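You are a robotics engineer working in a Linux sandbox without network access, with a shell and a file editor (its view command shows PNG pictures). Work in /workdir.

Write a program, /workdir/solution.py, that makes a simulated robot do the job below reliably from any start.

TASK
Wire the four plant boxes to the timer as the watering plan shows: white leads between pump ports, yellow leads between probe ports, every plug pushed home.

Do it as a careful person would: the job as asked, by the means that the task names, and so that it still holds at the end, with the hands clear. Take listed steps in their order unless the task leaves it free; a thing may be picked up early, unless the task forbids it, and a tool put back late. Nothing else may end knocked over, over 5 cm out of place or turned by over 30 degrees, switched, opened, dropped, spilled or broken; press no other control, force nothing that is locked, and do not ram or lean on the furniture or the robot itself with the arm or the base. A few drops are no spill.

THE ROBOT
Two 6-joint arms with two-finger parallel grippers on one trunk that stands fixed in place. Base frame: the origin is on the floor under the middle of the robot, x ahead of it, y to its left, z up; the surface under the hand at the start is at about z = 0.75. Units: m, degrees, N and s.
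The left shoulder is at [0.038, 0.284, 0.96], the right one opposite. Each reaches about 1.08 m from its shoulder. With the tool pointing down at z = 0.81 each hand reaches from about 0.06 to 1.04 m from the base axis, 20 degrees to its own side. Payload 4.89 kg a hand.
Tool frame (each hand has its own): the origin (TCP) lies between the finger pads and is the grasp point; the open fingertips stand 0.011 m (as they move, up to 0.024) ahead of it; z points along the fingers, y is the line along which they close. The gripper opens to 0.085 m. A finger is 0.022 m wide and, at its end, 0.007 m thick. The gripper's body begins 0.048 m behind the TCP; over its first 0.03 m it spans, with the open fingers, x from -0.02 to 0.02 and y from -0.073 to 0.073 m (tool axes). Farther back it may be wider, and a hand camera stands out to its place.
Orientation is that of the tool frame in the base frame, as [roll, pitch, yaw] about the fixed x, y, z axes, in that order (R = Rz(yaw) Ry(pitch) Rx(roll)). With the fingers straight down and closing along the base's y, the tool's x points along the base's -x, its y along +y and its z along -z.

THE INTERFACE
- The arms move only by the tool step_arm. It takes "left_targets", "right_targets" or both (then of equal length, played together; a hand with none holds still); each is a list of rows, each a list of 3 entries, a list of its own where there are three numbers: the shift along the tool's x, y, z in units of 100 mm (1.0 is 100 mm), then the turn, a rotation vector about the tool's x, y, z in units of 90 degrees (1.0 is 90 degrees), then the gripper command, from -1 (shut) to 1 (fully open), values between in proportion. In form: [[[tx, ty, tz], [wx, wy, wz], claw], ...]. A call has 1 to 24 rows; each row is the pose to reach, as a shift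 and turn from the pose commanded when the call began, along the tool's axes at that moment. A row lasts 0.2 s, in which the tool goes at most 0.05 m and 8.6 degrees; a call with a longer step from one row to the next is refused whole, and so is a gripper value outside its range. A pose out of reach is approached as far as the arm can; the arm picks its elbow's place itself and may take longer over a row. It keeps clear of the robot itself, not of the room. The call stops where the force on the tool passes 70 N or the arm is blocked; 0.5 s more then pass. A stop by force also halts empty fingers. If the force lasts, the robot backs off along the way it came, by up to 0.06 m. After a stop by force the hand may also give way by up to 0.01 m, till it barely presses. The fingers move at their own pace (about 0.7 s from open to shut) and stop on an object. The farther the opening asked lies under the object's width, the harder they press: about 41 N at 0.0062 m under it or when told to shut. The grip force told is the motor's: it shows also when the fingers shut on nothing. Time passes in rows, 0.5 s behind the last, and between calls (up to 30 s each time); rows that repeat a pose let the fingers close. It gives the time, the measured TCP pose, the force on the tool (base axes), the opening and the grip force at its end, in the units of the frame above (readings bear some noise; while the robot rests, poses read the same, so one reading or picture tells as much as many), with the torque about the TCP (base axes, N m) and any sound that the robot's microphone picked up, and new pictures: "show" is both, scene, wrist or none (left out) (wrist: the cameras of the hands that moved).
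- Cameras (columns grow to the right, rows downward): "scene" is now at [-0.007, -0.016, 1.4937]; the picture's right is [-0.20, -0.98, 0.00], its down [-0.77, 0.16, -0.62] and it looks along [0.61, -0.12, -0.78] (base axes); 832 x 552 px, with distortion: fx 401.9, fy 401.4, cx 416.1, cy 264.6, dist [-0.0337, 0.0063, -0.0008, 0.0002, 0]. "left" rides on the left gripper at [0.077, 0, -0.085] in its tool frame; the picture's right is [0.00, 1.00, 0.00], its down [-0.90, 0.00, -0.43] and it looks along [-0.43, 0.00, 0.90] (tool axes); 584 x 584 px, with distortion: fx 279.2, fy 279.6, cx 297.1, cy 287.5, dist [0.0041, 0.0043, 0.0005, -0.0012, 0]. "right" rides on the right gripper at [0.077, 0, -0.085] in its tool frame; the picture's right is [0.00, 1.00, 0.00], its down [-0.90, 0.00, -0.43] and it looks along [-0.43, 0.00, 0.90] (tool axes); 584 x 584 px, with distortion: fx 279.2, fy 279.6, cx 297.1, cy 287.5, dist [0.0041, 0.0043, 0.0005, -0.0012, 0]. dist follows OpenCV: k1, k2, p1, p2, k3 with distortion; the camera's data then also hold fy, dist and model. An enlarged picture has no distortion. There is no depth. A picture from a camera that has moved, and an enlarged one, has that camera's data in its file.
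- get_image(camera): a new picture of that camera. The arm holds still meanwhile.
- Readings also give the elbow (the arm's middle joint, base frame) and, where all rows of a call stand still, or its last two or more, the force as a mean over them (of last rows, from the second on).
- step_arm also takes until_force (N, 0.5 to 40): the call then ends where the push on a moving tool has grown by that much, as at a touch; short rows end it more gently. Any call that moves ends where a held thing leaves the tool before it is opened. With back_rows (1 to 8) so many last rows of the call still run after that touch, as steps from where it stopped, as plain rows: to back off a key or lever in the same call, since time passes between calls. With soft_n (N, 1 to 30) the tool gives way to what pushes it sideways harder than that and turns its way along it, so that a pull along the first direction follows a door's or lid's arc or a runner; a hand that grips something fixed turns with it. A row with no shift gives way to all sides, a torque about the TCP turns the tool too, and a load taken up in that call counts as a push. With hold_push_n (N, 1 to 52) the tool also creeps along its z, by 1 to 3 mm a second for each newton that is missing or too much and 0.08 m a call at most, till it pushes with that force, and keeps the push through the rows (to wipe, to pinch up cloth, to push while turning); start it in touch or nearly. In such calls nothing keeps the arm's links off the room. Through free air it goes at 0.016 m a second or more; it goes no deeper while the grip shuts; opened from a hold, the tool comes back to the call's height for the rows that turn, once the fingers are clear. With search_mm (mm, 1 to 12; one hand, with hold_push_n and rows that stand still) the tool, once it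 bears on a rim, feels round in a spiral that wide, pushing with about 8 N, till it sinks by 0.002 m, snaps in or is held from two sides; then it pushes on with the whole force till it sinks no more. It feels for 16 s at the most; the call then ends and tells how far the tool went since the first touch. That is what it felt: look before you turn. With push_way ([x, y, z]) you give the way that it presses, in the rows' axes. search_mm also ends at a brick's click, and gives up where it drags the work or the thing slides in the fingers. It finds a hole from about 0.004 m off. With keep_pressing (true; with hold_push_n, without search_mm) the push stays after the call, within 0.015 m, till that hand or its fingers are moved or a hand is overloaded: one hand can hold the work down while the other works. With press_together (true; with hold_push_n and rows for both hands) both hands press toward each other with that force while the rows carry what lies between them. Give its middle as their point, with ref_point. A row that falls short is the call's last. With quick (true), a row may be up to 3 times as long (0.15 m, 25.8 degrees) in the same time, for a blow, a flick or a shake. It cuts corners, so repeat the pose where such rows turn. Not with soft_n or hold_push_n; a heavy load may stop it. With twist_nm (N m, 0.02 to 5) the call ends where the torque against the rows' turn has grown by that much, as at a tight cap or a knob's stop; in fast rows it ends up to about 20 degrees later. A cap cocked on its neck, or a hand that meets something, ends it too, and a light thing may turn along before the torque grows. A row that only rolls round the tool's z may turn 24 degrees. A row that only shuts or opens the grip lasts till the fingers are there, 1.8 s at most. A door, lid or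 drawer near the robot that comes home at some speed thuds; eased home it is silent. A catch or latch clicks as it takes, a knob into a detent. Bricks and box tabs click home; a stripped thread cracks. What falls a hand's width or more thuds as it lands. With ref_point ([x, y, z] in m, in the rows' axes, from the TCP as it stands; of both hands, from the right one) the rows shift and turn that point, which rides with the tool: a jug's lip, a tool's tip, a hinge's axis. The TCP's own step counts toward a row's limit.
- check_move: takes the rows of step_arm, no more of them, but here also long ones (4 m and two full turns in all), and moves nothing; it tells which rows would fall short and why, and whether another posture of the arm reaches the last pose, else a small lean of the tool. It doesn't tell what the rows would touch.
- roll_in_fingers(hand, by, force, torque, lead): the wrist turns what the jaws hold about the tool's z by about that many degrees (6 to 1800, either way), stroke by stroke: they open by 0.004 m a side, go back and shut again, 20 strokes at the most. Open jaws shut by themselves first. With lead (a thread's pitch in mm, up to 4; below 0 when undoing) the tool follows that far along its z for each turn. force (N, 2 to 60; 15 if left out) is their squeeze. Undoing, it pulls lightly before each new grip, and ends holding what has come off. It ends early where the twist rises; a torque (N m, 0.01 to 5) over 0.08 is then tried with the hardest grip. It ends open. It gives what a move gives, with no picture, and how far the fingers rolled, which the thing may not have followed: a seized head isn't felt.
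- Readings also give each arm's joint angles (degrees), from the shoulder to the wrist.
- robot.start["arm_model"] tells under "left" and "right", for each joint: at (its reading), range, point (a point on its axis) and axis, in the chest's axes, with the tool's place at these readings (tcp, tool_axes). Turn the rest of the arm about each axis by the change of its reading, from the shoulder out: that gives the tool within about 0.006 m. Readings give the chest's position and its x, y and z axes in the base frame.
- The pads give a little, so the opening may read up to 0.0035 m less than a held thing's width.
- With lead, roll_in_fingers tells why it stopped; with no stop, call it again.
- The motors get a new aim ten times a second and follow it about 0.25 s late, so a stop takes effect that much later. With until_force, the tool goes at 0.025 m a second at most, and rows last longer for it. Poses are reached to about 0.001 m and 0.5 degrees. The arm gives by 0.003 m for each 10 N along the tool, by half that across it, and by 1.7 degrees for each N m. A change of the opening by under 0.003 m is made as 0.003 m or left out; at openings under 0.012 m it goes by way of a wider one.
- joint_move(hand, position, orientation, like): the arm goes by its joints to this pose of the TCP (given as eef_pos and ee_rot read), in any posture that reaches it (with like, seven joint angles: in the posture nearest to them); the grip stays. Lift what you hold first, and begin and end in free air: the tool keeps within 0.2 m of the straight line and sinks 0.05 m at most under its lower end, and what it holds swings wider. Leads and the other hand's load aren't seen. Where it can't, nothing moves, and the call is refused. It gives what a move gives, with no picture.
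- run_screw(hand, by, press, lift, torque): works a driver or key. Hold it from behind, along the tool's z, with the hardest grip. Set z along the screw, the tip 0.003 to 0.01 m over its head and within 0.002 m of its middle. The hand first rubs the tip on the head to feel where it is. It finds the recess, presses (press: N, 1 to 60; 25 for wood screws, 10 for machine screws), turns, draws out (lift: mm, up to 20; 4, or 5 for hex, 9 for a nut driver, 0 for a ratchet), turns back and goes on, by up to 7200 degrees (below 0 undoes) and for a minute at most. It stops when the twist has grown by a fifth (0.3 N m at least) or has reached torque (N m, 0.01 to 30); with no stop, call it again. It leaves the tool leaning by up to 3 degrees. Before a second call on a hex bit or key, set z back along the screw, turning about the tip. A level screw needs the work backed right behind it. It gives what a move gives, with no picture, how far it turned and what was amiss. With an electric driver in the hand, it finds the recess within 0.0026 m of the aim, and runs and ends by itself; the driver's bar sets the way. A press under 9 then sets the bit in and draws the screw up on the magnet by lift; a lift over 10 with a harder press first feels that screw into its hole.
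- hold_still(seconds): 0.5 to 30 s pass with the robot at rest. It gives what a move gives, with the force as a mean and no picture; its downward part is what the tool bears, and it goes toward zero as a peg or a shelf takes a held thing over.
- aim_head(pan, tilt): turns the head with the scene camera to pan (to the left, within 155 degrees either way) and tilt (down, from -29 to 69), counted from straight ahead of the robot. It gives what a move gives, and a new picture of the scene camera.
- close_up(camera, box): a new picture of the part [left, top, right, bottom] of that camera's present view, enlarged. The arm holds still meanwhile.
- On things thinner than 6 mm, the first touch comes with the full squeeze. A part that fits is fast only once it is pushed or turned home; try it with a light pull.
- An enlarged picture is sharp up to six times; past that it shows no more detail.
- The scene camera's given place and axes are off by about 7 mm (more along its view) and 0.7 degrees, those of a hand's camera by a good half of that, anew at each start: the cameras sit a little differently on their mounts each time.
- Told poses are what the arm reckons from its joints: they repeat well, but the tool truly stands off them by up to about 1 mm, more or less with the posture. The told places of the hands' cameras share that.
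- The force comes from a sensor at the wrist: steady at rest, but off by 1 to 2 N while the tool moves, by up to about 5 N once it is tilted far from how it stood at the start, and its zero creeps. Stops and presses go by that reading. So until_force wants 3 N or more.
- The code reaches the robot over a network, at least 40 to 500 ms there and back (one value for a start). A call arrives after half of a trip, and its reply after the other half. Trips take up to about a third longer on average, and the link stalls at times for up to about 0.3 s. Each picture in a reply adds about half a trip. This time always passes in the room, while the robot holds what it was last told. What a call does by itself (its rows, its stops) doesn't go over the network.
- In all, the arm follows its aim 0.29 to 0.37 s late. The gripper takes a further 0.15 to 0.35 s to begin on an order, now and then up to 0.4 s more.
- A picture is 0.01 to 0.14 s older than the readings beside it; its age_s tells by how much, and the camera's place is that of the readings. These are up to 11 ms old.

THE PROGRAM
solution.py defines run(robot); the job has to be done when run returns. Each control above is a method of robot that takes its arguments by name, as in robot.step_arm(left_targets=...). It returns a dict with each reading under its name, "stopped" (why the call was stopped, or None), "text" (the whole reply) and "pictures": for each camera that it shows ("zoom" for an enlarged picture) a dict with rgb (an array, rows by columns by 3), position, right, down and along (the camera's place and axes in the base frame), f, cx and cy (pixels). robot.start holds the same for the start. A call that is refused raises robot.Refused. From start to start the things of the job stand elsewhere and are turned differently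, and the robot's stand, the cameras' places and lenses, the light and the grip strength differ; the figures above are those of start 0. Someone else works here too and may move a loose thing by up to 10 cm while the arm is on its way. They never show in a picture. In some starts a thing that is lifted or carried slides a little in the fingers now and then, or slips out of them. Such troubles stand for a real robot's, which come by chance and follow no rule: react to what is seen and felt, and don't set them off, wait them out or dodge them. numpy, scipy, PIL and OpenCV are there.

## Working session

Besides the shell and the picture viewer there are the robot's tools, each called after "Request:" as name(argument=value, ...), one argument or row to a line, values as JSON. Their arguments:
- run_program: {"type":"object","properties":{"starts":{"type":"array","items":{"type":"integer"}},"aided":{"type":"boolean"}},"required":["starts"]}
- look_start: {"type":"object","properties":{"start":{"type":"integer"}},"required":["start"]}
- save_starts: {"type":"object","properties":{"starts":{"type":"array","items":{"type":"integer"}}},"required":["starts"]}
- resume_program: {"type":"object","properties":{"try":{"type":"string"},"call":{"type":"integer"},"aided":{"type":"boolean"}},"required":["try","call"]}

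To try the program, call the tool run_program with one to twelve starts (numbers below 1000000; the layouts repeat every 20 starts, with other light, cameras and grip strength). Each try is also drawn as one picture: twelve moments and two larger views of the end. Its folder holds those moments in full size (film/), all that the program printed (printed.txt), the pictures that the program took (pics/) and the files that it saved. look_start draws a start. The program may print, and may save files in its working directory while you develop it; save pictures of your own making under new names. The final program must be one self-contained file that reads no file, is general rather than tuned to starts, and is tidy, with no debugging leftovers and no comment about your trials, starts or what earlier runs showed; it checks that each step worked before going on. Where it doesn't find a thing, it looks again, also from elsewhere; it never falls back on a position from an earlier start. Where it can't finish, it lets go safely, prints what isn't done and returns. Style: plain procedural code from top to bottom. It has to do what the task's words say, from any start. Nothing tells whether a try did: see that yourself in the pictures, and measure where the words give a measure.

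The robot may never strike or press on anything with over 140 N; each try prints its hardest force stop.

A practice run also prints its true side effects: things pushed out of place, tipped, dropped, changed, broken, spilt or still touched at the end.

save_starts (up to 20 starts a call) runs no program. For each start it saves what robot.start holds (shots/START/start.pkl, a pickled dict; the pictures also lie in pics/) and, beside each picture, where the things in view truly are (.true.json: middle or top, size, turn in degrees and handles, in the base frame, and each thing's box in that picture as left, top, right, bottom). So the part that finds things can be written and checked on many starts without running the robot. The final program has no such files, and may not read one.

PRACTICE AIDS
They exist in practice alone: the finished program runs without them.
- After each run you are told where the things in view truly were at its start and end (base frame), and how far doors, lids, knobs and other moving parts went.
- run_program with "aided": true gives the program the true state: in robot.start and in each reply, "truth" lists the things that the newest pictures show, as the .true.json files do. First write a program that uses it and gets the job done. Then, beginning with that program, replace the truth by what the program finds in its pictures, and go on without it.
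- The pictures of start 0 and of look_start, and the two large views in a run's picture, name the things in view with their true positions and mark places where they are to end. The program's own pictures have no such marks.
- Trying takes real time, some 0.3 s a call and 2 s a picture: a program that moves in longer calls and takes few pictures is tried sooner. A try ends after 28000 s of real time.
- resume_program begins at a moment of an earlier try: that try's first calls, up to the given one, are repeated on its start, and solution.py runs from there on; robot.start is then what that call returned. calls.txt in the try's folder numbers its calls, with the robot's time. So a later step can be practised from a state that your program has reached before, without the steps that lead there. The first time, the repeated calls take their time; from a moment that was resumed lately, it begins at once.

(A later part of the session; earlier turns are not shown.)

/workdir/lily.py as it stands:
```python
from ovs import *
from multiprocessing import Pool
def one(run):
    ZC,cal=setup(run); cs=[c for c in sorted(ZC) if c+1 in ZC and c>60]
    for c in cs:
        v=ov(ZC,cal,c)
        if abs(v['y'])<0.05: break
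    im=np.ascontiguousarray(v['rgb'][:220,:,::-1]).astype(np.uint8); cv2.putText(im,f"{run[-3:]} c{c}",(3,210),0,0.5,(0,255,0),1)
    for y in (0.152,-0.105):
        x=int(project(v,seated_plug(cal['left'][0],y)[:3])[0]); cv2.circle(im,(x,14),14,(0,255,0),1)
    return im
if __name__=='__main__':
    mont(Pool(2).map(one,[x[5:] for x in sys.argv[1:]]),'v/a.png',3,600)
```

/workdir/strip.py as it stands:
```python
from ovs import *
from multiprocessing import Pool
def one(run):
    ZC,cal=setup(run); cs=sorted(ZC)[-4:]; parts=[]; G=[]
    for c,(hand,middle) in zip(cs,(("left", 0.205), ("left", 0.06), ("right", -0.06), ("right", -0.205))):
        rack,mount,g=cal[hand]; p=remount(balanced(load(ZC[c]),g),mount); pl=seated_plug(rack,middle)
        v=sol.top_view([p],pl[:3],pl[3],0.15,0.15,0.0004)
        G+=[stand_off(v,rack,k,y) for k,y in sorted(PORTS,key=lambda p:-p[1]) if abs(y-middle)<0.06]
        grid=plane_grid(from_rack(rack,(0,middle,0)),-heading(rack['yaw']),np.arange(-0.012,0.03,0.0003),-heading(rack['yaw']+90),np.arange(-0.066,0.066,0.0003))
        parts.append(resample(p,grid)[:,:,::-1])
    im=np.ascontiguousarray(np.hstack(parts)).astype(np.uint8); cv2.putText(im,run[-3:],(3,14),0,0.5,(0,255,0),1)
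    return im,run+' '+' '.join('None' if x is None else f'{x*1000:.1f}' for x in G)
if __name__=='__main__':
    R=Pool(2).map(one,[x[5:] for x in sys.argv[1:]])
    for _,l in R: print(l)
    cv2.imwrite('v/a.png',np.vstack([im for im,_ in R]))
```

Request:
run_program(
  starts=[125,126,127,128,129,130,131,132,133,134,135,136],
)

```text
start 125: the program ran to its end; ended at 1183 s after 385 calls; force stops 0; side effects: none; picture: runs/037_start125/film.png
truly, at the start (base frame, m): white pump lead middle [0.441, 0.37, 0.758]; white pump plug middle [0.411, 0.256, 0.761], turned 175.0 degrees; white pump plug middle [0.449, 0.253, 0.761], turned 175.0 degrees; white pump lead middle [0.489, 0.331, 0.758]; white pump plug middle [0.48, 0.448, 0.761], turned -5.0 degrees; white pump plug middle [0.518, 0.445, 0.761], turned -5.0 degrees; white pump lead middle [0.544, 0.361, 0.758]; white pump plug middle [0.515, 0.247, 0.761], turned 175.0 degrees; white pump plug middle [0.553, 0.244, 0.761], turned 175.0 degrees; white pump lead middle [0.593, 0.322, 0.758]; white pump plug middle [0.584, 0.439, 0.761], turned -5.0 degrees; white pump plug middle [0.622, 0.436, 0.761], turned -5.0 degrees; yellow probe lead middle [0.442, -0.244, 0.758]; yellow probe plug middle [0.418, -0.126, 0.761], turned 2.0 degrees; yellow probe plug middle [0.456, -0.125, 0.761], turned 2.0 degrees; yellow probe lead middle [0.492, -0.207, 0.758]
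truly, at the end (base frame, m): white pump lead middle [0.591, -0.032, 0.775]; white pump plug middle [0.657, 0.104, 0.786], turned -88.0 degrees; white pump plug middle [0.657, -0.167, 0.786], turned -92.0 degrees; white pump lead middle [0.565, 0.226, 0.776]; white pump plug middle [0.657, 0.135, 0.786], turned -91.0 degrees; white pump plug middle [0.657, 0.318, 0.786], turned -89.0 degrees; white pump lead middle [0.564, 0.037, 0.765]; white pump plug middle [0.657, -0.092, 0.786], turned -92.0 degrees; white pump plug middle [0.657, 0.164, 0.786], turned -88.0 degrees; white pump lead middle [0.589, 0.185, 0.779]; white pump plug middle [0.657, 0.075, 0.787], turned -89.0 degrees; white pump plug middle [0.657, 0.244, 0.786], turned -92.0 degrees; yellow probe lead middle [0.587, 0.15, 0.775]; yellow probe plug middle [0.659, 0.015, 0.786], turned -91.0 degrees; yellow probe plug middle [0.659, 0.286, 0.786], turned -89.0 degrees; yellow probe lead middle [0.566, -0.106, 0.775]
All eight leads are plugged in as the plan shows.

start 126: the program ran to its end; ended at 1199 s after 393 calls; force stops 0; side effects: none; picture: runs/037_start126/film.png
truly, at the start (base frame, m): white pump lead middle [0.444, 0.307, 0.758]; white pump plug middle [0.425, 0.191, 0.761], turned 180.0 degrees; white pump plug middle [0.463, 0.191, 0.761], turned 180.0 degrees; white pump lead middle [0.496, 0.272, 0.758]; white pump plug middle [0.477, 0.389, 0.761], turned 0.0 degrees; white pump plug middle [0.515, 0.389, 0.761], turned 0.0 degrees; white pump lead middle [0.548, 0.307, 0.758]; white pump plug middle [0.529, 0.191, 0.761], turned 180.0 degrees; white pump plug middle [0.567, 0.191, 0.761], turned 180.0 degrees; white pump lead middle [0.6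, 0.272, 0.758]; white pump plug middle [0.581, 0.388, 0.761], turned 0.0 degrees; white pump plug middle [0.619, 0.388, 0.761], turned 0.0 degrees; yellow probe lead middle [0.444, -0.288, 0.758]; yellow probe plug middle [0.425, -0.169, 0.761], turned 0.0 degrees; yellow probe plug middle [0.463, -0.169, 0.761], turned 0.0 degrees; yellow probe lead middle [0.496, -0.253, 0.758]
truly, at the end (base frame, m): white pump lead middle [0.59, -0.081, 0.774]; white pump plug middle [0.657, 0.054, 0.785], turned -89.0 degrees; white pump plug middle [0.657, -0.217, 0.786], turned -92.0 degrees; white pump lead middle [0.566, 0.176, 0.775]; white pump plug middle [0.657, 0.085, 0.786], turned -91.0 degrees; white pump plug middle [0.657, 0.268, 0.786], turned -89.0 degrees; white pump lead middle [0.564, -0.012, 0.766]; white pump plug middle [0.657, -0.142, 0.786], turned -92.0 degrees; white pump plug middle [0.657, 0.114, 0.786], turned -88.0 degrees; white pump lead middle [0.595, 0.132, 0.775]; white pump plug middle [0.657, 0.025, 0.787], turned -90.0 degrees; white pump plug middle [0.657, 0.194, 0.786], turned -90.0 degrees; yellow probe lead middle [0.592, 0.101, 0.773]; yellow probe plug middle [0.659, -0.035, 0.786], turned -90.0 degrees; yellow probe plug middle [0.659, 0.236, 0.786], turned -89.0 degrees; yellow probe lead middle [0.566, -0.155, 0.776]
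All eight leads are plugged in as the plan shows.

start 127: the program ran to its end; ended at 1128 s after 377 calls; force stops 0; side effects: none; picture: runs/037_start127/film.png
truly, at the start (base frame, m): white pump lead middle [0.547, 0.311, 0.758]; white pump plug middle [0.521, 0.197, 0.761], turned 176.0 degrees; white pump plug middle [0.558, 0.194, 0.761], turned 176.0 degrees; white pump lead middle [0.597, 0.273, 0.758]; white pump plug middle [0.585, 0.39, 0.761], turned -4.0 degrees; white pump plug middle [0.623, 0.388, 0.761], turned -4.0 degrees; white pump lead middle [0.651, 0.305, 0.758]; white pump plug middle [0.624, 0.19, 0.761], turned 176.0 degrees; white pump plug middle [0.662, 0.188, 0.761], turned 176.0 degrees; white pump lead middle [0.7, 0.267, 0.758]; white pump plug middle [0.689, 0.384, 0.761], turned -4.0 degrees; white pump plug middle [0.727, 0.381, 0.761], turned -4.0 degrees; yellow probe lead middle [0.55, -0.279, 0.758]; yellow probe plug middle [0.534, -0.161, 0.761], turned -2.0 degrees; yellow probe plug middle [0.572, -0.162, 0.761], turned -2.0 degrees; yellow probe lead middle [0.602, -0.246, 0.758]
truly, at the end (base frame, m): white pump lead middle [0.69, -0.082, 0.776]; white pump plug middle [0.757, 0.054, 0.785], turned -89.0 degrees; white pump plug middle [0.757, -0.217, 0.786], turned -92.0 degrees; white pump lead middle [0.664, 0.176, 0.775]; white pump plug middle [0.757, 0.085, 0.786], turned -91.0 degrees; white pump plug middle [0.757, 0.268, 0.786], turned -88.0 degrees; white pump lead middle [0.663, -0.012, 0.768]; white pump plug middle [0.757, -0.142, 0.786], turned -92.0 degrees; white pump plug middle [0.757, 0.114, 0.786], turned -88.0 degrees; white pump lead middle [0.693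, 0.133, 0.776]; white pump plug middle [0.757, 0.024, 0.787], turned -89.0 degrees; white pump plug middle [0.757, 0.194, 0.786], turned -91.0 degrees; yellow probe lead middle [0.688, 0.101, 0.774]; yellow probe plug middle [0.759, -0.035, 0.786], turned -90.0 degrees; yellow probe plug middle [0.759, 0.236, 0.786], turned -89.0 degrees; yellow probe lead middle [0.666, -0.156, 0.776]
All eight leads are plugged in as the plan shows.

start 128: the program ran to its end; ended at 1281 s after 380 calls; force stops 0; side effects: none; picture: runs/037_start128/film.png
truly, at the start (base frame, m): white pump lead middle [0.445, 0.219, 0.758]; white pump plug middle [0.421, 0.104, 0.761], turned 178.0 degrees; white pump plug middle [0.459, 0.102, 0.761], turned 178.0 degrees; white pump lead middle [0.496, 0.182, 0.758]; white pump plug middle [0.481, 0.299, 0.761], turned -2.0 degrees; white pump plug middle [0.519, 0.297, 0.761], turned -2.0 degrees; white pump lead middle [0.549, 0.215, 0.758]; white pump plug middle [0.525, 0.099, 0.761], turned 178.0 degrees; white pump plug middle [0.563, 0.098, 0.761], turned 178.0 degrees; white pump lead middle [0.6, 0.177, 0.758]; white pump plug middle [0.585, 0.294, 0.761], turned -2.0 degrees; white pump plug middle [0.623, 0.293, 0.761], turned -2.0 degrees; yellow probe lead middle [0.447, -0.395, 0.758]; yellow probe plug middle [0.424, -0.277, 0.761], turned 2.0 degrees; yellow probe plug middle [0.462, -0.276, 0.761], turned 2.0 degrees; yellow probe lead middle [0.497, -0.359, 0.758]
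truly, at the end (base frame, m): white pump lead middle [0.592, -0.181, 0.774]; white pump plug middle [0.658, -0.045, 0.785], turned -89.0 degrees; white pump plug middle [0.657, -0.316, 0.786], turned -92.0 degrees; white pump lead middle [0.568, 0.077, 0.775]; white pump plug middle [0.658, -0.014, 0.786], turned -92.0 degrees; white pump plug middle [0.659, 0.169, 0.786], turned -89.0 degrees; white pump lead middle [0.565, -0.111, 0.765]; white pump plug middle [0.657, -0.241, 0.786], turned -92.0 degrees; white pump plug middle [0.658, 0.015, 0.785], turned -89.0 degrees; white pump lead middle [0.597, 0.035, 0.774]; white pump plug middle [0.658, -0.075, 0.787], turned -90.0 degrees; white pump plug middle [0.659, 0.094, 0.786], turned -91.0 degrees; yellow probe lead middle [0.594, 0.002, 0.772]; yellow probe plug middle [0.66, -0.135, 0.786], turned -91.0 degrees; yellow probe plug middle [0.661, 0.137, 0.786], turned -90.0 degrees; yellow probe lead middle [0.566, -0.255, 0.776]
All eight leads are plugged in as the plan shows.

start 129: the program ran to its end; ended at 1191 s after 393 calls; force stops 0; side effects: none; picture: runs/037_start129/film.png
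truly, at the start (base frame, m): white pump lead middle [0.544, 0.207, 0.758]; white pump plug middle [0.525, 0.091, 0.761], turned 180.0 degrees; white pump plug middle [0.563, 0.091, 0.761], turned 180.0 degrees; white pump lead middle [0.596, 0.172, 0.758]; white pump plug middle [0.577, 0.288, 0.761], turned 0.0 degrees; white pump plug middle [0.615, 0.288, 0.761], turned 0.0 degrees; white pump lead middle [0.648, 0.207, 0.758]; white pump plug middle [0.629, 0.091, 0.761], turned 180.0 degrees; white pump plug middle [0.667, 0.091, 0.761], turned 180.0 degrees; white pump lead middle [0.7, 0.172, 0.758]; white pump plug middle [0.681, 0.288, 0.761], turned 0.0 degrees; white pump plug middle [0.719, 0.288, 0.761], turned 0.0 degrees; yellow probe lead middle [0.544, -0.388, 0.758]; yellow probe plug middle [0.525, -0.269, 0.761], turned 0.0 degrees; yellow probe plug middle [0.563, -0.269, 0.761], turned 0.0 degrees; yellow probe lead middle [0.596, -0.353, 0.758]
truly, at the end (base frame, m): white pump lead middle [0.697, -0.183, 0.775]; white pump plug middle [0.757, -0.046, 0.786], turned -89.0 degrees; white pump plug middle [0.757, -0.317, 0.786], turned -92.0 degrees; white pump lead middle [0.666, 0.076, 0.776]; white pump plug middle [0.757, -0.015, 0.786], turned -91.0 degrees; white pump plug middle [0.757, 0.168, 0.786], turned -89.0 degrees; white pump lead middle [0.665, -0.112, 0.764]; white pump plug middle [0.757, -0.242, 0.786], turned -92.0 degrees; white pump plug middle [0.757, 0.014, 0.785], turned -88.0 degrees; white pump lead middle [0.696, 0.031, 0.773]; white pump plug middle [0.757, -0.076, 0.787], turned -89.0 degrees; white pump plug middle [0.757, 0.094, 0.786], turned -91.0 degrees; yellow probe lead middle [0.692, 0.0, 0.772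]; yellow probe plug middle [0.759, -0.135, 0.786], turned -90.0 degrees; yellow probe plug middle [0.759, 0.136, 0.786], turned -89.0 degrees; yellow probe lead middle [0.665, -0.256, 0.778]
All eight leads are plugged in as the plan shows.

start 130: the program ran to its end; ended at 1255 s after 387 calls; force stops 0; side effects: none; picture: runs/037_start130/film.png
truly, at the start (base frame, m): white pump lead middle [0.444, 0.307, 0.758]; white pump plug middle [0.425, 0.191, 0.761], turned 180.0 degrees; white pump plug middle [0.463, 0.191, 0.761], turned 180.0 degrees; white pump lead middle [0.496, 0.272, 0.758]; white pump plug middle [0.477, 0.389, 0.761], turned 0.0 degrees; white pump plug middle [0.515, 0.389, 0.761], turned 0.0 degrees; white pump lead middle [0.548, 0.307, 0.758]; white pump plug middle [0.529, 0.191, 0.761], turned 180.0 degrees; white pump plug middle [0.567, 0.191, 0.761], turned 180.0 degrees; white pump lead middle [0.6, 0.272, 0.758]; white pump plug middle [0.581, 0.388, 0.761], turned 0.0 degrees; white pump plug middle [0.619, 0.388, 0.761], turned 0.0 degrees; yellow probe lead middle [0.441, -0.291, 0.758]; yellow probe plug middle [0.421, -0.173, 0.761], turned 0.0 degrees; yellow probe plug middle [0.459, -0.173, 0.761], turned 0.0 degrees; yellow probe lead middle [0.492, -0.256, 0.758]
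truly, at the end (base frame, m): white pump lead middle [0.592, -0.082, 0.773]; white pump plug middle [0.657, 0.054, 0.785], turned -89.0 degrees; white pump plug middle [0.657, -0.217, 0.786], turned -91.0 degrees; white pump lead middle [0.566, 0.176, 0.775]; white pump plug middle [0.657, 0.085, 0.786], turned -91.0 degrees; white pump plug middle [0.657, 0.268, 0.786], turned -89.0 degrees; white pump lead middle [0.565, -0.012, 0.765]; white pump plug middle [0.657, -0.142, 0.786], turned -92.0 degrees; white pump plug middle [0.657, 0.114, 0.785], turned -88.0 degrees; white pump lead middle [0.59, 0.129, 0.777]; white pump plug middle [0.657, 0.025, 0.787], turned -90.0 degrees; white pump plug middle [0.657, 0.193, 0.786], turned -89.0 degrees; yellow probe lead middle [0.59, 0.101, 0.771]; yellow probe plug middle [0.659, -0.035, 0.786], turned -91.0 degrees; yellow probe plug middle [0.659, 0.236, 0.786], turned -89.0 degrees; yellow probe lead middle [0.566, -0.156, 0.776]
All eight leads are plugged in as the plan shows.

start 131: the program ran to its end; ended at 1283 s after 387 calls; force stops 0; side effects: none; picture: runs/037_start131/film.png
truly, at the start (base frame, m): white pump lead middle [0.542, 0.353, 0.758]; white pump plug middle [0.517, 0.238, 0.761], turned 177.0 degrees; white pump plug middle [0.555, 0.237, 0.761], turned 177.0 degrees; white pump lead middle [0.592, 0.316, 0.758]; white pump plug middle [0.578, 0.433, 0.761], turned -3.0 degrees; white pump plug middle [0.616, 0.431, 0.761], turned -3.0 degrees; white pump lead middle [0.646, 0.349, 0.758]; white pump plug middle [0.621, 0.234, 0.761], turned 177.0 degrees; white pump plug middle [0.659, 0.232, 0.761], turned 177.0 degrees; white pump lead middle [0.696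, 0.311, 0.758]; white pump plug middle [0.682, 0.428, 0.761], turned -3.0 degrees; white pump plug middle [0.72, 0.427, 0.761], turned -3.0 degrees; yellow probe lead middle [0.544, -0.238, 0.758]; yellow probe plug middle [0.525, -0.119, 0.761], turned 0.0 degrees; yellow probe plug middle [0.563, -0.119, 0.761], turned 0.0 degrees; yellow probe lead middle [0.596, -0.203, 0.758]
truly, at the end (base frame, m): white pump lead middle [0.692, -0.032, 0.775]; white pump plug middle [0.757, 0.104, 0.785], turned -89.0 degrees; white pump plug middle [0.757, -0.167, 0.786], turned -92.0 degrees; white pump lead middle [0.666, 0.226, 0.775]; white pump plug middle [0.757, 0.135, 0.786], turned -91.0 degrees; white pump plug middle [0.757, 0.318, 0.786], turned -89.0 degrees; white pump lead middle [0.664, 0.038, 0.767]; white pump plug middle [0.757, -0.092, 0.786], turned -92.0 degrees; white pump plug middle [0.757, 0.164, 0.786], turned -88.0 degrees; white pump lead middle [0.695, 0.181, 0.774]; white pump plug middle [0.757, 0.074, 0.787], turned -89.0 degrees; white pump plug middle [0.757, 0.244, 0.786], turned -91.0 degrees; yellow probe lead middle [0.691, 0.151, 0.773]; yellow probe plug middle [0.759, 0.015, 0.786], turned -90.0 degrees; yellow probe plug middle [0.759, 0.286, 0.786], turned -89.0 degrees; yellow probe lead middle [0.666, -0.106, 0.776]
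All eight leads are plugged in as the plan shows.

start 132: the program ran to its end; ended at 1326 s after 412 calls; force stops 0; side effects: none; picture: runs/037_start132/film.png
truly, at the start (base frame, m): white pump lead middle [0.594, 0.207, 0.758]; white pump plug middle [0.575, 0.091, 0.761], turned 180.0 degrees; white pump plug middle [0.613, 0.091, 0.761], turned 180.0 degrees; white pump lead middle [0.646, 0.172, 0.758]; white pump plug middle [0.627, 0.288, 0.761], turned 0.0 degrees; white pump plug middle [0.665, 0.288, 0.761], turned 0.0 degrees; white pump lead middle [0.698, 0.207, 0.758]; white pump plug middle [0.679, 0.091, 0.761], turned 180.0 degrees; white pump plug middle [0.717, 0.091, 0.761], turned 180.0 degrees; white pump lead middle [0.75, 0.172, 0.758]; white pump plug middle [0.731, 0.288, 0.761], turned 0.0 degrees; white pump plug middle [0.769, 0.288, 0.761], turned 0.0 degrees; yellow probe lead middle [0.59, -0.393, 0.758]; yellow probe plug middle [0.562, -0.276, 0.761], turned 4.0 degrees; yellow probe plug middle [0.6, -0.274, 0.761], turned 4.0 degrees; yellow probe lead middle [0.639, -0.354, 0.758]
truly, at the end (base frame, m): white pump lead middle [0.737, -0.182, 0.775]; white pump plug middle [0.807, -0.046, 0.786], turned -88.0 degrees; white pump plug middle [0.808, -0.317, 0.786], turned -92.0 degrees; white pump lead middle [0.713, 0.077, 0.779]; white pump plug middle [0.807, -0.015, 0.786], turned -91.0 degrees; white pump plug middle [0.807, 0.168, 0.786], turned -89.0 degrees; white pump lead middle [0.715, -0.113, 0.766]; white pump plug middle [0.808, -0.242, 0.786], turned -92.0 degrees; white pump plug middle [0.807, 0.014, 0.786], turned -88.0 degrees; white pump lead middle [0.723, 0.026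, 0.783]; white pump plug middle [0.807, -0.075, 0.786], turned 94.0 degrees; white pump plug middle [0.807, 0.093, 0.786], turned -89.0 degrees; yellow probe lead middle [0.736, 0.0, 0.774]; yellow probe plug middle [0.81, -0.135, 0.786], turned -91.0 degrees; yellow probe plug middle [0.809, 0.136, 0.786], turned -89.0 degrees; yellow probe lead middle [0.716, -0.256, 0.777]
All eight leads are plugged in as the plan shows.

start 133: the program ran to its end; ended at 1468 s after 420 calls; force stops 0; side effects: none; picture: runs/037_start133/film.png
truly, at the start (base frame, m): white pump lead middle [0.539, 0.26, 0.758]; white pump plug middle [0.515, 0.145, 0.761], turned 178.0 degrees; white pump plug middle [0.553, 0.144, 0.761], turned 178.0 degrees; white pump lead middle [0.589, 0.223, 0.758]; white pump plug middle [0.575, 0.34, 0.761], turned -2.0 degrees; white pump plug middle [0.613, 0.339, 0.761], turned -2.0 degrees; white pump lead middle [0.643, 0.256, 0.758]; white pump plug middle [0.619, 0.141, 0.761], turned 178.0 degrees; white pump plug middle [0.657, 0.139, 0.761], turned 178.0 degrees; white pump lead middle [0.693, 0.219, 0.758]; white pump plug middle [0.679, 0.336, 0.761], turned -2.0 degrees; white pump plug middle [0.717, 0.335, 0.761], turned -2.0 degrees; yellow probe lead middle [0.546, -0.343, 0.758]; yellow probe plug middle [0.52, -0.226, 0.761], turned 3.0 degrees; yellow probe plug middle [0.558, -0.224, 0.761], turned 3.0 degrees; yellow probe lead middle [0.596, -0.305, 0.758]
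truly, at the end (base frame, m): white pump lead middle [0.689, -0.132, 0.775]; white pump plug middle [0.757, 0.004, 0.786], turned -89.0 degrees; white pump plug middle [0.757, -0.267, 0.786], turned -92.0 degrees; white pump lead middle [0.666, 0.126, 0.775]; white pump plug middle [0.757, 0.035, 0.786], turned -91.0 degrees; white pump plug middle [0.757, 0.218, 0.786], turned -89.0 degrees; white pump lead middle [0.664, -0.062, 0.766]; white pump plug middle [0.757, -0.192, 0.786], turned -92.0 degrees; white pump plug middle [0.757, 0.064, 0.786], turned -88.0 degrees; white pump lead middle [0.692, 0.083, 0.777]; white pump plug middle [0.757, -0.026, 0.787], turned -89.0 degrees; white pump plug middle [0.757, 0.144, 0.786], turned -91.0 degrees; yellow probe lead middle [0.689, 0.05, 0.774]; yellow probe plug middle [0.759, -0.085, 0.786], turned -91.0 degrees; yellow probe plug middle [0.759, 0.186, 0.786], turned -89.0 degrees; yellow probe lead middle [0.666, -0.206, 0.775]
All eight leads are plugged in as the plan shows.

start 134: the program ran to its end; ended at 1196 s after 387 calls; force stops 0; side effects: none; picture: runs/037_start134/film.png
truly, at the start (base frame, m): white pump lead middle [0.498, 0.201, 0.758]; white pump plug middle [0.479, 0.084, 0.761], turned -180.0 degrees; white pump plug middle [0.517, 0.085, 0.761], turned -180.0 degrees; white pump lead middle [0.549, 0.166, 0.758]; white pump plug middle [0.53, 0.282, 0.761], turned 0.0 degrees; white pump plug middle [0.568, 0.282, 0.761], turned 0.0 degrees; white pump lead middle [0.602, 0.201, 0.758]; white pump plug middle [0.583, 0.085, 0.761], turned -180.0 degrees; white pump plug middle [0.621, 0.085, 0.761], turned -180.0 degrees; white pump lead middle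 [0.653, 0.166, 0.758]; white pump plug middle [0.634, 0.282, 0.761], turned 0.0 degrees; white pump plug middle [0.672, 0.282, 0.761], turned 0.0 degrees; yellow probe lead middle [0.487, -0.397, 0.758]; yellow probe plug middle [0.461, -0.28, 0.761], turned 3.0 degrees; yellow probe plug middle [0.499, -0.278, 0.761], turned 3.0 degrees; yellow probe lead middle [0.536, -0.359, 0.758]
truly, at the end (base frame, m): white pump lead middle [0.641, -0.183, 0.777]; white pump plug middle [0.707, -0.046, 0.786], turned -89.0 degrees; white pump plug middle [0.707, -0.317, 0.786], turned -92.0 degrees; white pump lead middle [0.616, 0.076, 0.775]; white pump plug middle [0.707, -0.015, 0.786], turned -91.0 degrees; white pump plug middle [0.707, 0.168, 0.786], turned -89.0 degrees; white pump lead middle [0.614, -0.113, 0.765]; white pump plug middle [0.707, -0.242, 0.786], turned -92.0 degrees; white pump plug middle [0.707, 0.014, 0.786], turned -89.0 degrees; white pump lead middle [0.646, 0.029, 0.774]; white pump plug middle [0.707, -0.076, 0.787], turned -89.0 degrees; white pump plug middle [0.707, 0.094, 0.786], turned -90.0 degrees; yellow probe lead middle [0.639, -0.001, 0.774]; yellow probe plug middle [0.709, -0.135, 0.786], turned -90.0 degrees; yellow probe plug middle [0.709, 0.136, 0.786], turned -89.0 degrees; yellow probe lead middle [0.615, -0.256, 0.776]
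All eight leads are plugged in as the plan shows.

start 135: the program ran to its end; ended at 1294 s after 395 calls; force stops 0; side effects: none; picture: runs/037_start135/film.png
truly, at the start (base frame, m): white pump lead middle [0.444, 0.358, 0.758]; white pump plug middle [0.428, 0.241, 0.761], turned -178.0 degrees; white pump plug middle [0.466, 0.242, 0.761], turned -179.0 degrees; white pump lead middle [0.497, 0.324, 0.758]; white pump plug middle [0.475, 0.44, 0.761], turned 2.0 degrees; white pump plug middle [0.513, 0.441, 0.761], turned 2.0 degrees; white pump lead middle [0.548, 0.36, 0.758]; white pump plug middle [0.532, 0.244, 0.761], turned -178.0 degrees; white pump plug middle [0.57, 0.245, 0.761], turned -179.0 degrees; white pump lead middle [0.601, 0.327, 0.758]; white pump plug middle [0.579, 0.442, 0.761], turned 2.0 degrees; white pump plug middle [0.617, 0.443, 0.761], turned 1.0 degrees; yellow probe lead middle [0.444, -0.238, 0.758]; yellow probe plug middle [0.425, -0.119, 0.761], turned 0.0 degrees; yellow probe plug middle [0.463, -0.119, 0.761], turned 0.0 degrees; yellow probe lead middle [0.496, -0.203, 0.758]
truly, at the end (base frame, m): white pump lead middle [0.591, -0.031, 0.774]; white pump plug middle [0.657, 0.105, 0.785], turned -89.0 degrees; white pump plug middle [0.657, -0.167, 0.786], turned -92.0 degrees; white pump lead middle [0.566, 0.226, 0.777]; white pump plug middle [0.658, 0.135, 0.786], turned -91.0 degrees; white pump plug middle [0.658, 0.318, 0.786], turned -89.0 degrees; white pump lead middle [0.564, 0.037, 0.766]; white pump plug middle [0.657, -0.092, 0.786], turned -92.0 degrees; white pump plug middle [0.658, 0.164, 0.786], turned -88.0 degrees; white pump lead middle [0.601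, 0.189, 0.781]; white pump plug middle [0.657, 0.075, 0.787], turned -91.0 degrees; white pump plug middle [0.658, 0.244, 0.786], turned -90.0 degrees; yellow probe lead middle [0.592, 0.152, 0.774]; yellow probe plug middle [0.66, 0.015, 0.786], turned -91.0 degrees; yellow probe plug middle [0.66, 0.287, 0.786], turned -90.0 degrees; yellow probe lead middle [0.566, -0.106, 0.776]
All eight leads are plugged in as the plan shows.

start 136: the program ran to its end; ended at 1270 s after 387 calls; force stops 0; side effects: none; picture: runs/037_start136/film.png
truly, at the start (base frame, m): white pump lead middle [0.444, 0.207, 0.758]; white pump plug middle [0.425, 0.091, 0.761], turned 180.0 degrees; white pump plug middle [0.463, 0.091, 0.761], turned 180.0 degrees; white pump lead middle [0.496, 0.172, 0.758]; white pump plug middle [0.477, 0.289, 0.761], turned 0.0 degrees; white pump plug middle [0.515, 0.289, 0.761], turned 0.0 degrees; white pump lead middle [0.548, 0.207, 0.758]; white pump plug middle [0.529, 0.091, 0.761], turned 180.0 degrees; white pump plug middle [0.567, 0.091, 0.761], turned 180.0 degrees; white pump lead middle [0.6, 0.172, 0.758]; white pump plug middle [0.581, 0.288, 0.761], turned 0.0 degrees; white pump plug middle [0.619, 0.288, 0.761], turned 0.0 degrees; yellow probe lead middle [0.444, -0.388, 0.758]; yellow probe plug middle [0.425, -0.269, 0.761], turned 0.0 degrees; yellow probe plug middle [0.463, -0.269, 0.761], turned 0.0 degrees; yellow probe lead middle [0.496, -0.353, 0.758]
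truly, at the end (base frame, m): white pump lead middle [0.594, -0.182, 0.774]; white pump plug middle [0.657, -0.046, 0.786], turned -89.0 degrees; white pump plug middle [0.657, -0.317, 0.786], turned -92.0 degrees; white pump lead middle [0.566, 0.076, 0.775]; white pump plug middle [0.657, -0.015, 0.786], turned -91.0 degrees; white pump plug middle [0.657, 0.168, 0.786], turned -89.0 degrees; white pump lead middle [0.564, -0.112, 0.767]; white pump plug middle [0.657, -0.242, 0.786], turned -92.0 degrees; white pump plug middle [0.657, 0.014, 0.785], turned -88.0 degrees; white pump lead middle [0.595, 0.031, 0.773]; white pump plug middle [0.657, -0.075, 0.787], turned -89.0 degrees; white pump plug middle [0.657, 0.094, 0.786], turned -90.0 degrees; yellow probe lead middle [0.591, 0.0, 0.772]; yellow probe plug middle [0.659, -0.135, 0.786], turned -90.0 degrees; yellow probe plug middle [0.659, 0.136, 0.786], turned -89.0 degrees; yellow probe lead middle [0.566, -0.255, 0.777]
All eight leads are plugged in as the plan shows.
```

```bash
cd /workdir; cmp solution.py runs/037_start125/solution.py && echo same; for d in runs/037_*; do echo $d $(ls $d/pics 2>/dev/null | wc -l) $(ls $d/film 2>/dev/null | wc -l); done; python3 strip.py runs/037_* && cp v/a.png v/strip037.png && python3 lily.py runs/037_* && cp v/a.png v/lily037.png; ls -l v/*037*
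```

```text
same
runs/037_start125 218 12
runs/037_start126 214 12
runs/037_start127 214 12
runs/037_start128 218 12
runs/037_start129 214 12
runs/037_start130 214 12
runs/037_start131 214 12
runs/037_start132 228 12
runs/037_start133 238 12
runs/037_start134 214 12
runs/037_start135 218 12
runs/037_start136 214 12
037_start125 0.0 -0.5 -0.5 -1.0 0.5 0.0 0.0 0.0 0.0 -0.5 -0.5 0.0 0.5 0.0 0.5 0.0
037_start126 0.0 -0.5 -0.5 -1.0 0.5 0.0 -0.5 0.0 -1.0 -0.5 -1.0 -0.5 0.0 -0.5 0.5 0.0
037_start127 1.0 0.5 0.5 0.0 0.5 0.5 0.5 0.5 0.5 0.0 0.5 0.5 0.0 -0.5 0.0 0.0
037_start128 -1.5 -1.5 -2.0 -1.5 -1.0 -1.0 -1.0 -0.5 -1.0 -1.0 -1.0 -0.5 -1.0 -1.0 -0.5 -0.5
037_start129 0.0 -0.5 -0.5 -1.0 0.0 -0.5 -0.5 -0.5 0.0 0.0 0.0 0.5 -0.5 -0.5 0.5 -0.5
037_start130 -0.5 -0.5 -0.5 -0.5 0.0 0.0 0.0 0.5 -1.0 -1.0 -1.0 -1.0 0.0 -0.5 0.0 -0.5
037_start131 0.5 0.0 0.0 -0.5 0.0 -0.5 -0.5 0.0 0.0 -0.5 0.0 0.0 -1.0 -1.0 0.0 -1.0
037_start132 -0.5 -0.5 -0.5 -1.0 -1.0 -1.0 -1.0 -1.0 -1.5 -1.5 -2.0 -1.5 -1.5 -2.0 -1.0 -2.0
037_start133 1.0 0.0 0.0 -0.5 1.0 0.0 0.0 0.0 -0.5 -0.5 0.0 0.0 -0.5 -1.0 0.0 -1.0
037_start134 0.0 -0.5 -0.5 -1.0 -0.5 -0.5 -0.5 -0.5 -1.0 -1.0 -1.0 -0.5 -1.0 -1.5 -0.5 -1.0
037_start135 -0.5 -1.0 -1.0 -1.0 -0.5 -0.5 -0.5 0.0 -1.5 -1.5 -1.5 -1.5 -1.0 -1.0 -0.5 -1.0
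037_start136 0.0 0.0 0.0 -0.5 0.0 0.0 0.0 0.0 -0.5 -0.5 -0.5 -0.5 0.0 -0.5 0.5 0.0
-rw-r--r-- 1 agent agent 1878777 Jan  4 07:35 v/lily037.png
-rw-r--r-- 1 agent agent 4148430 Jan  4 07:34 v/strip037.png
```

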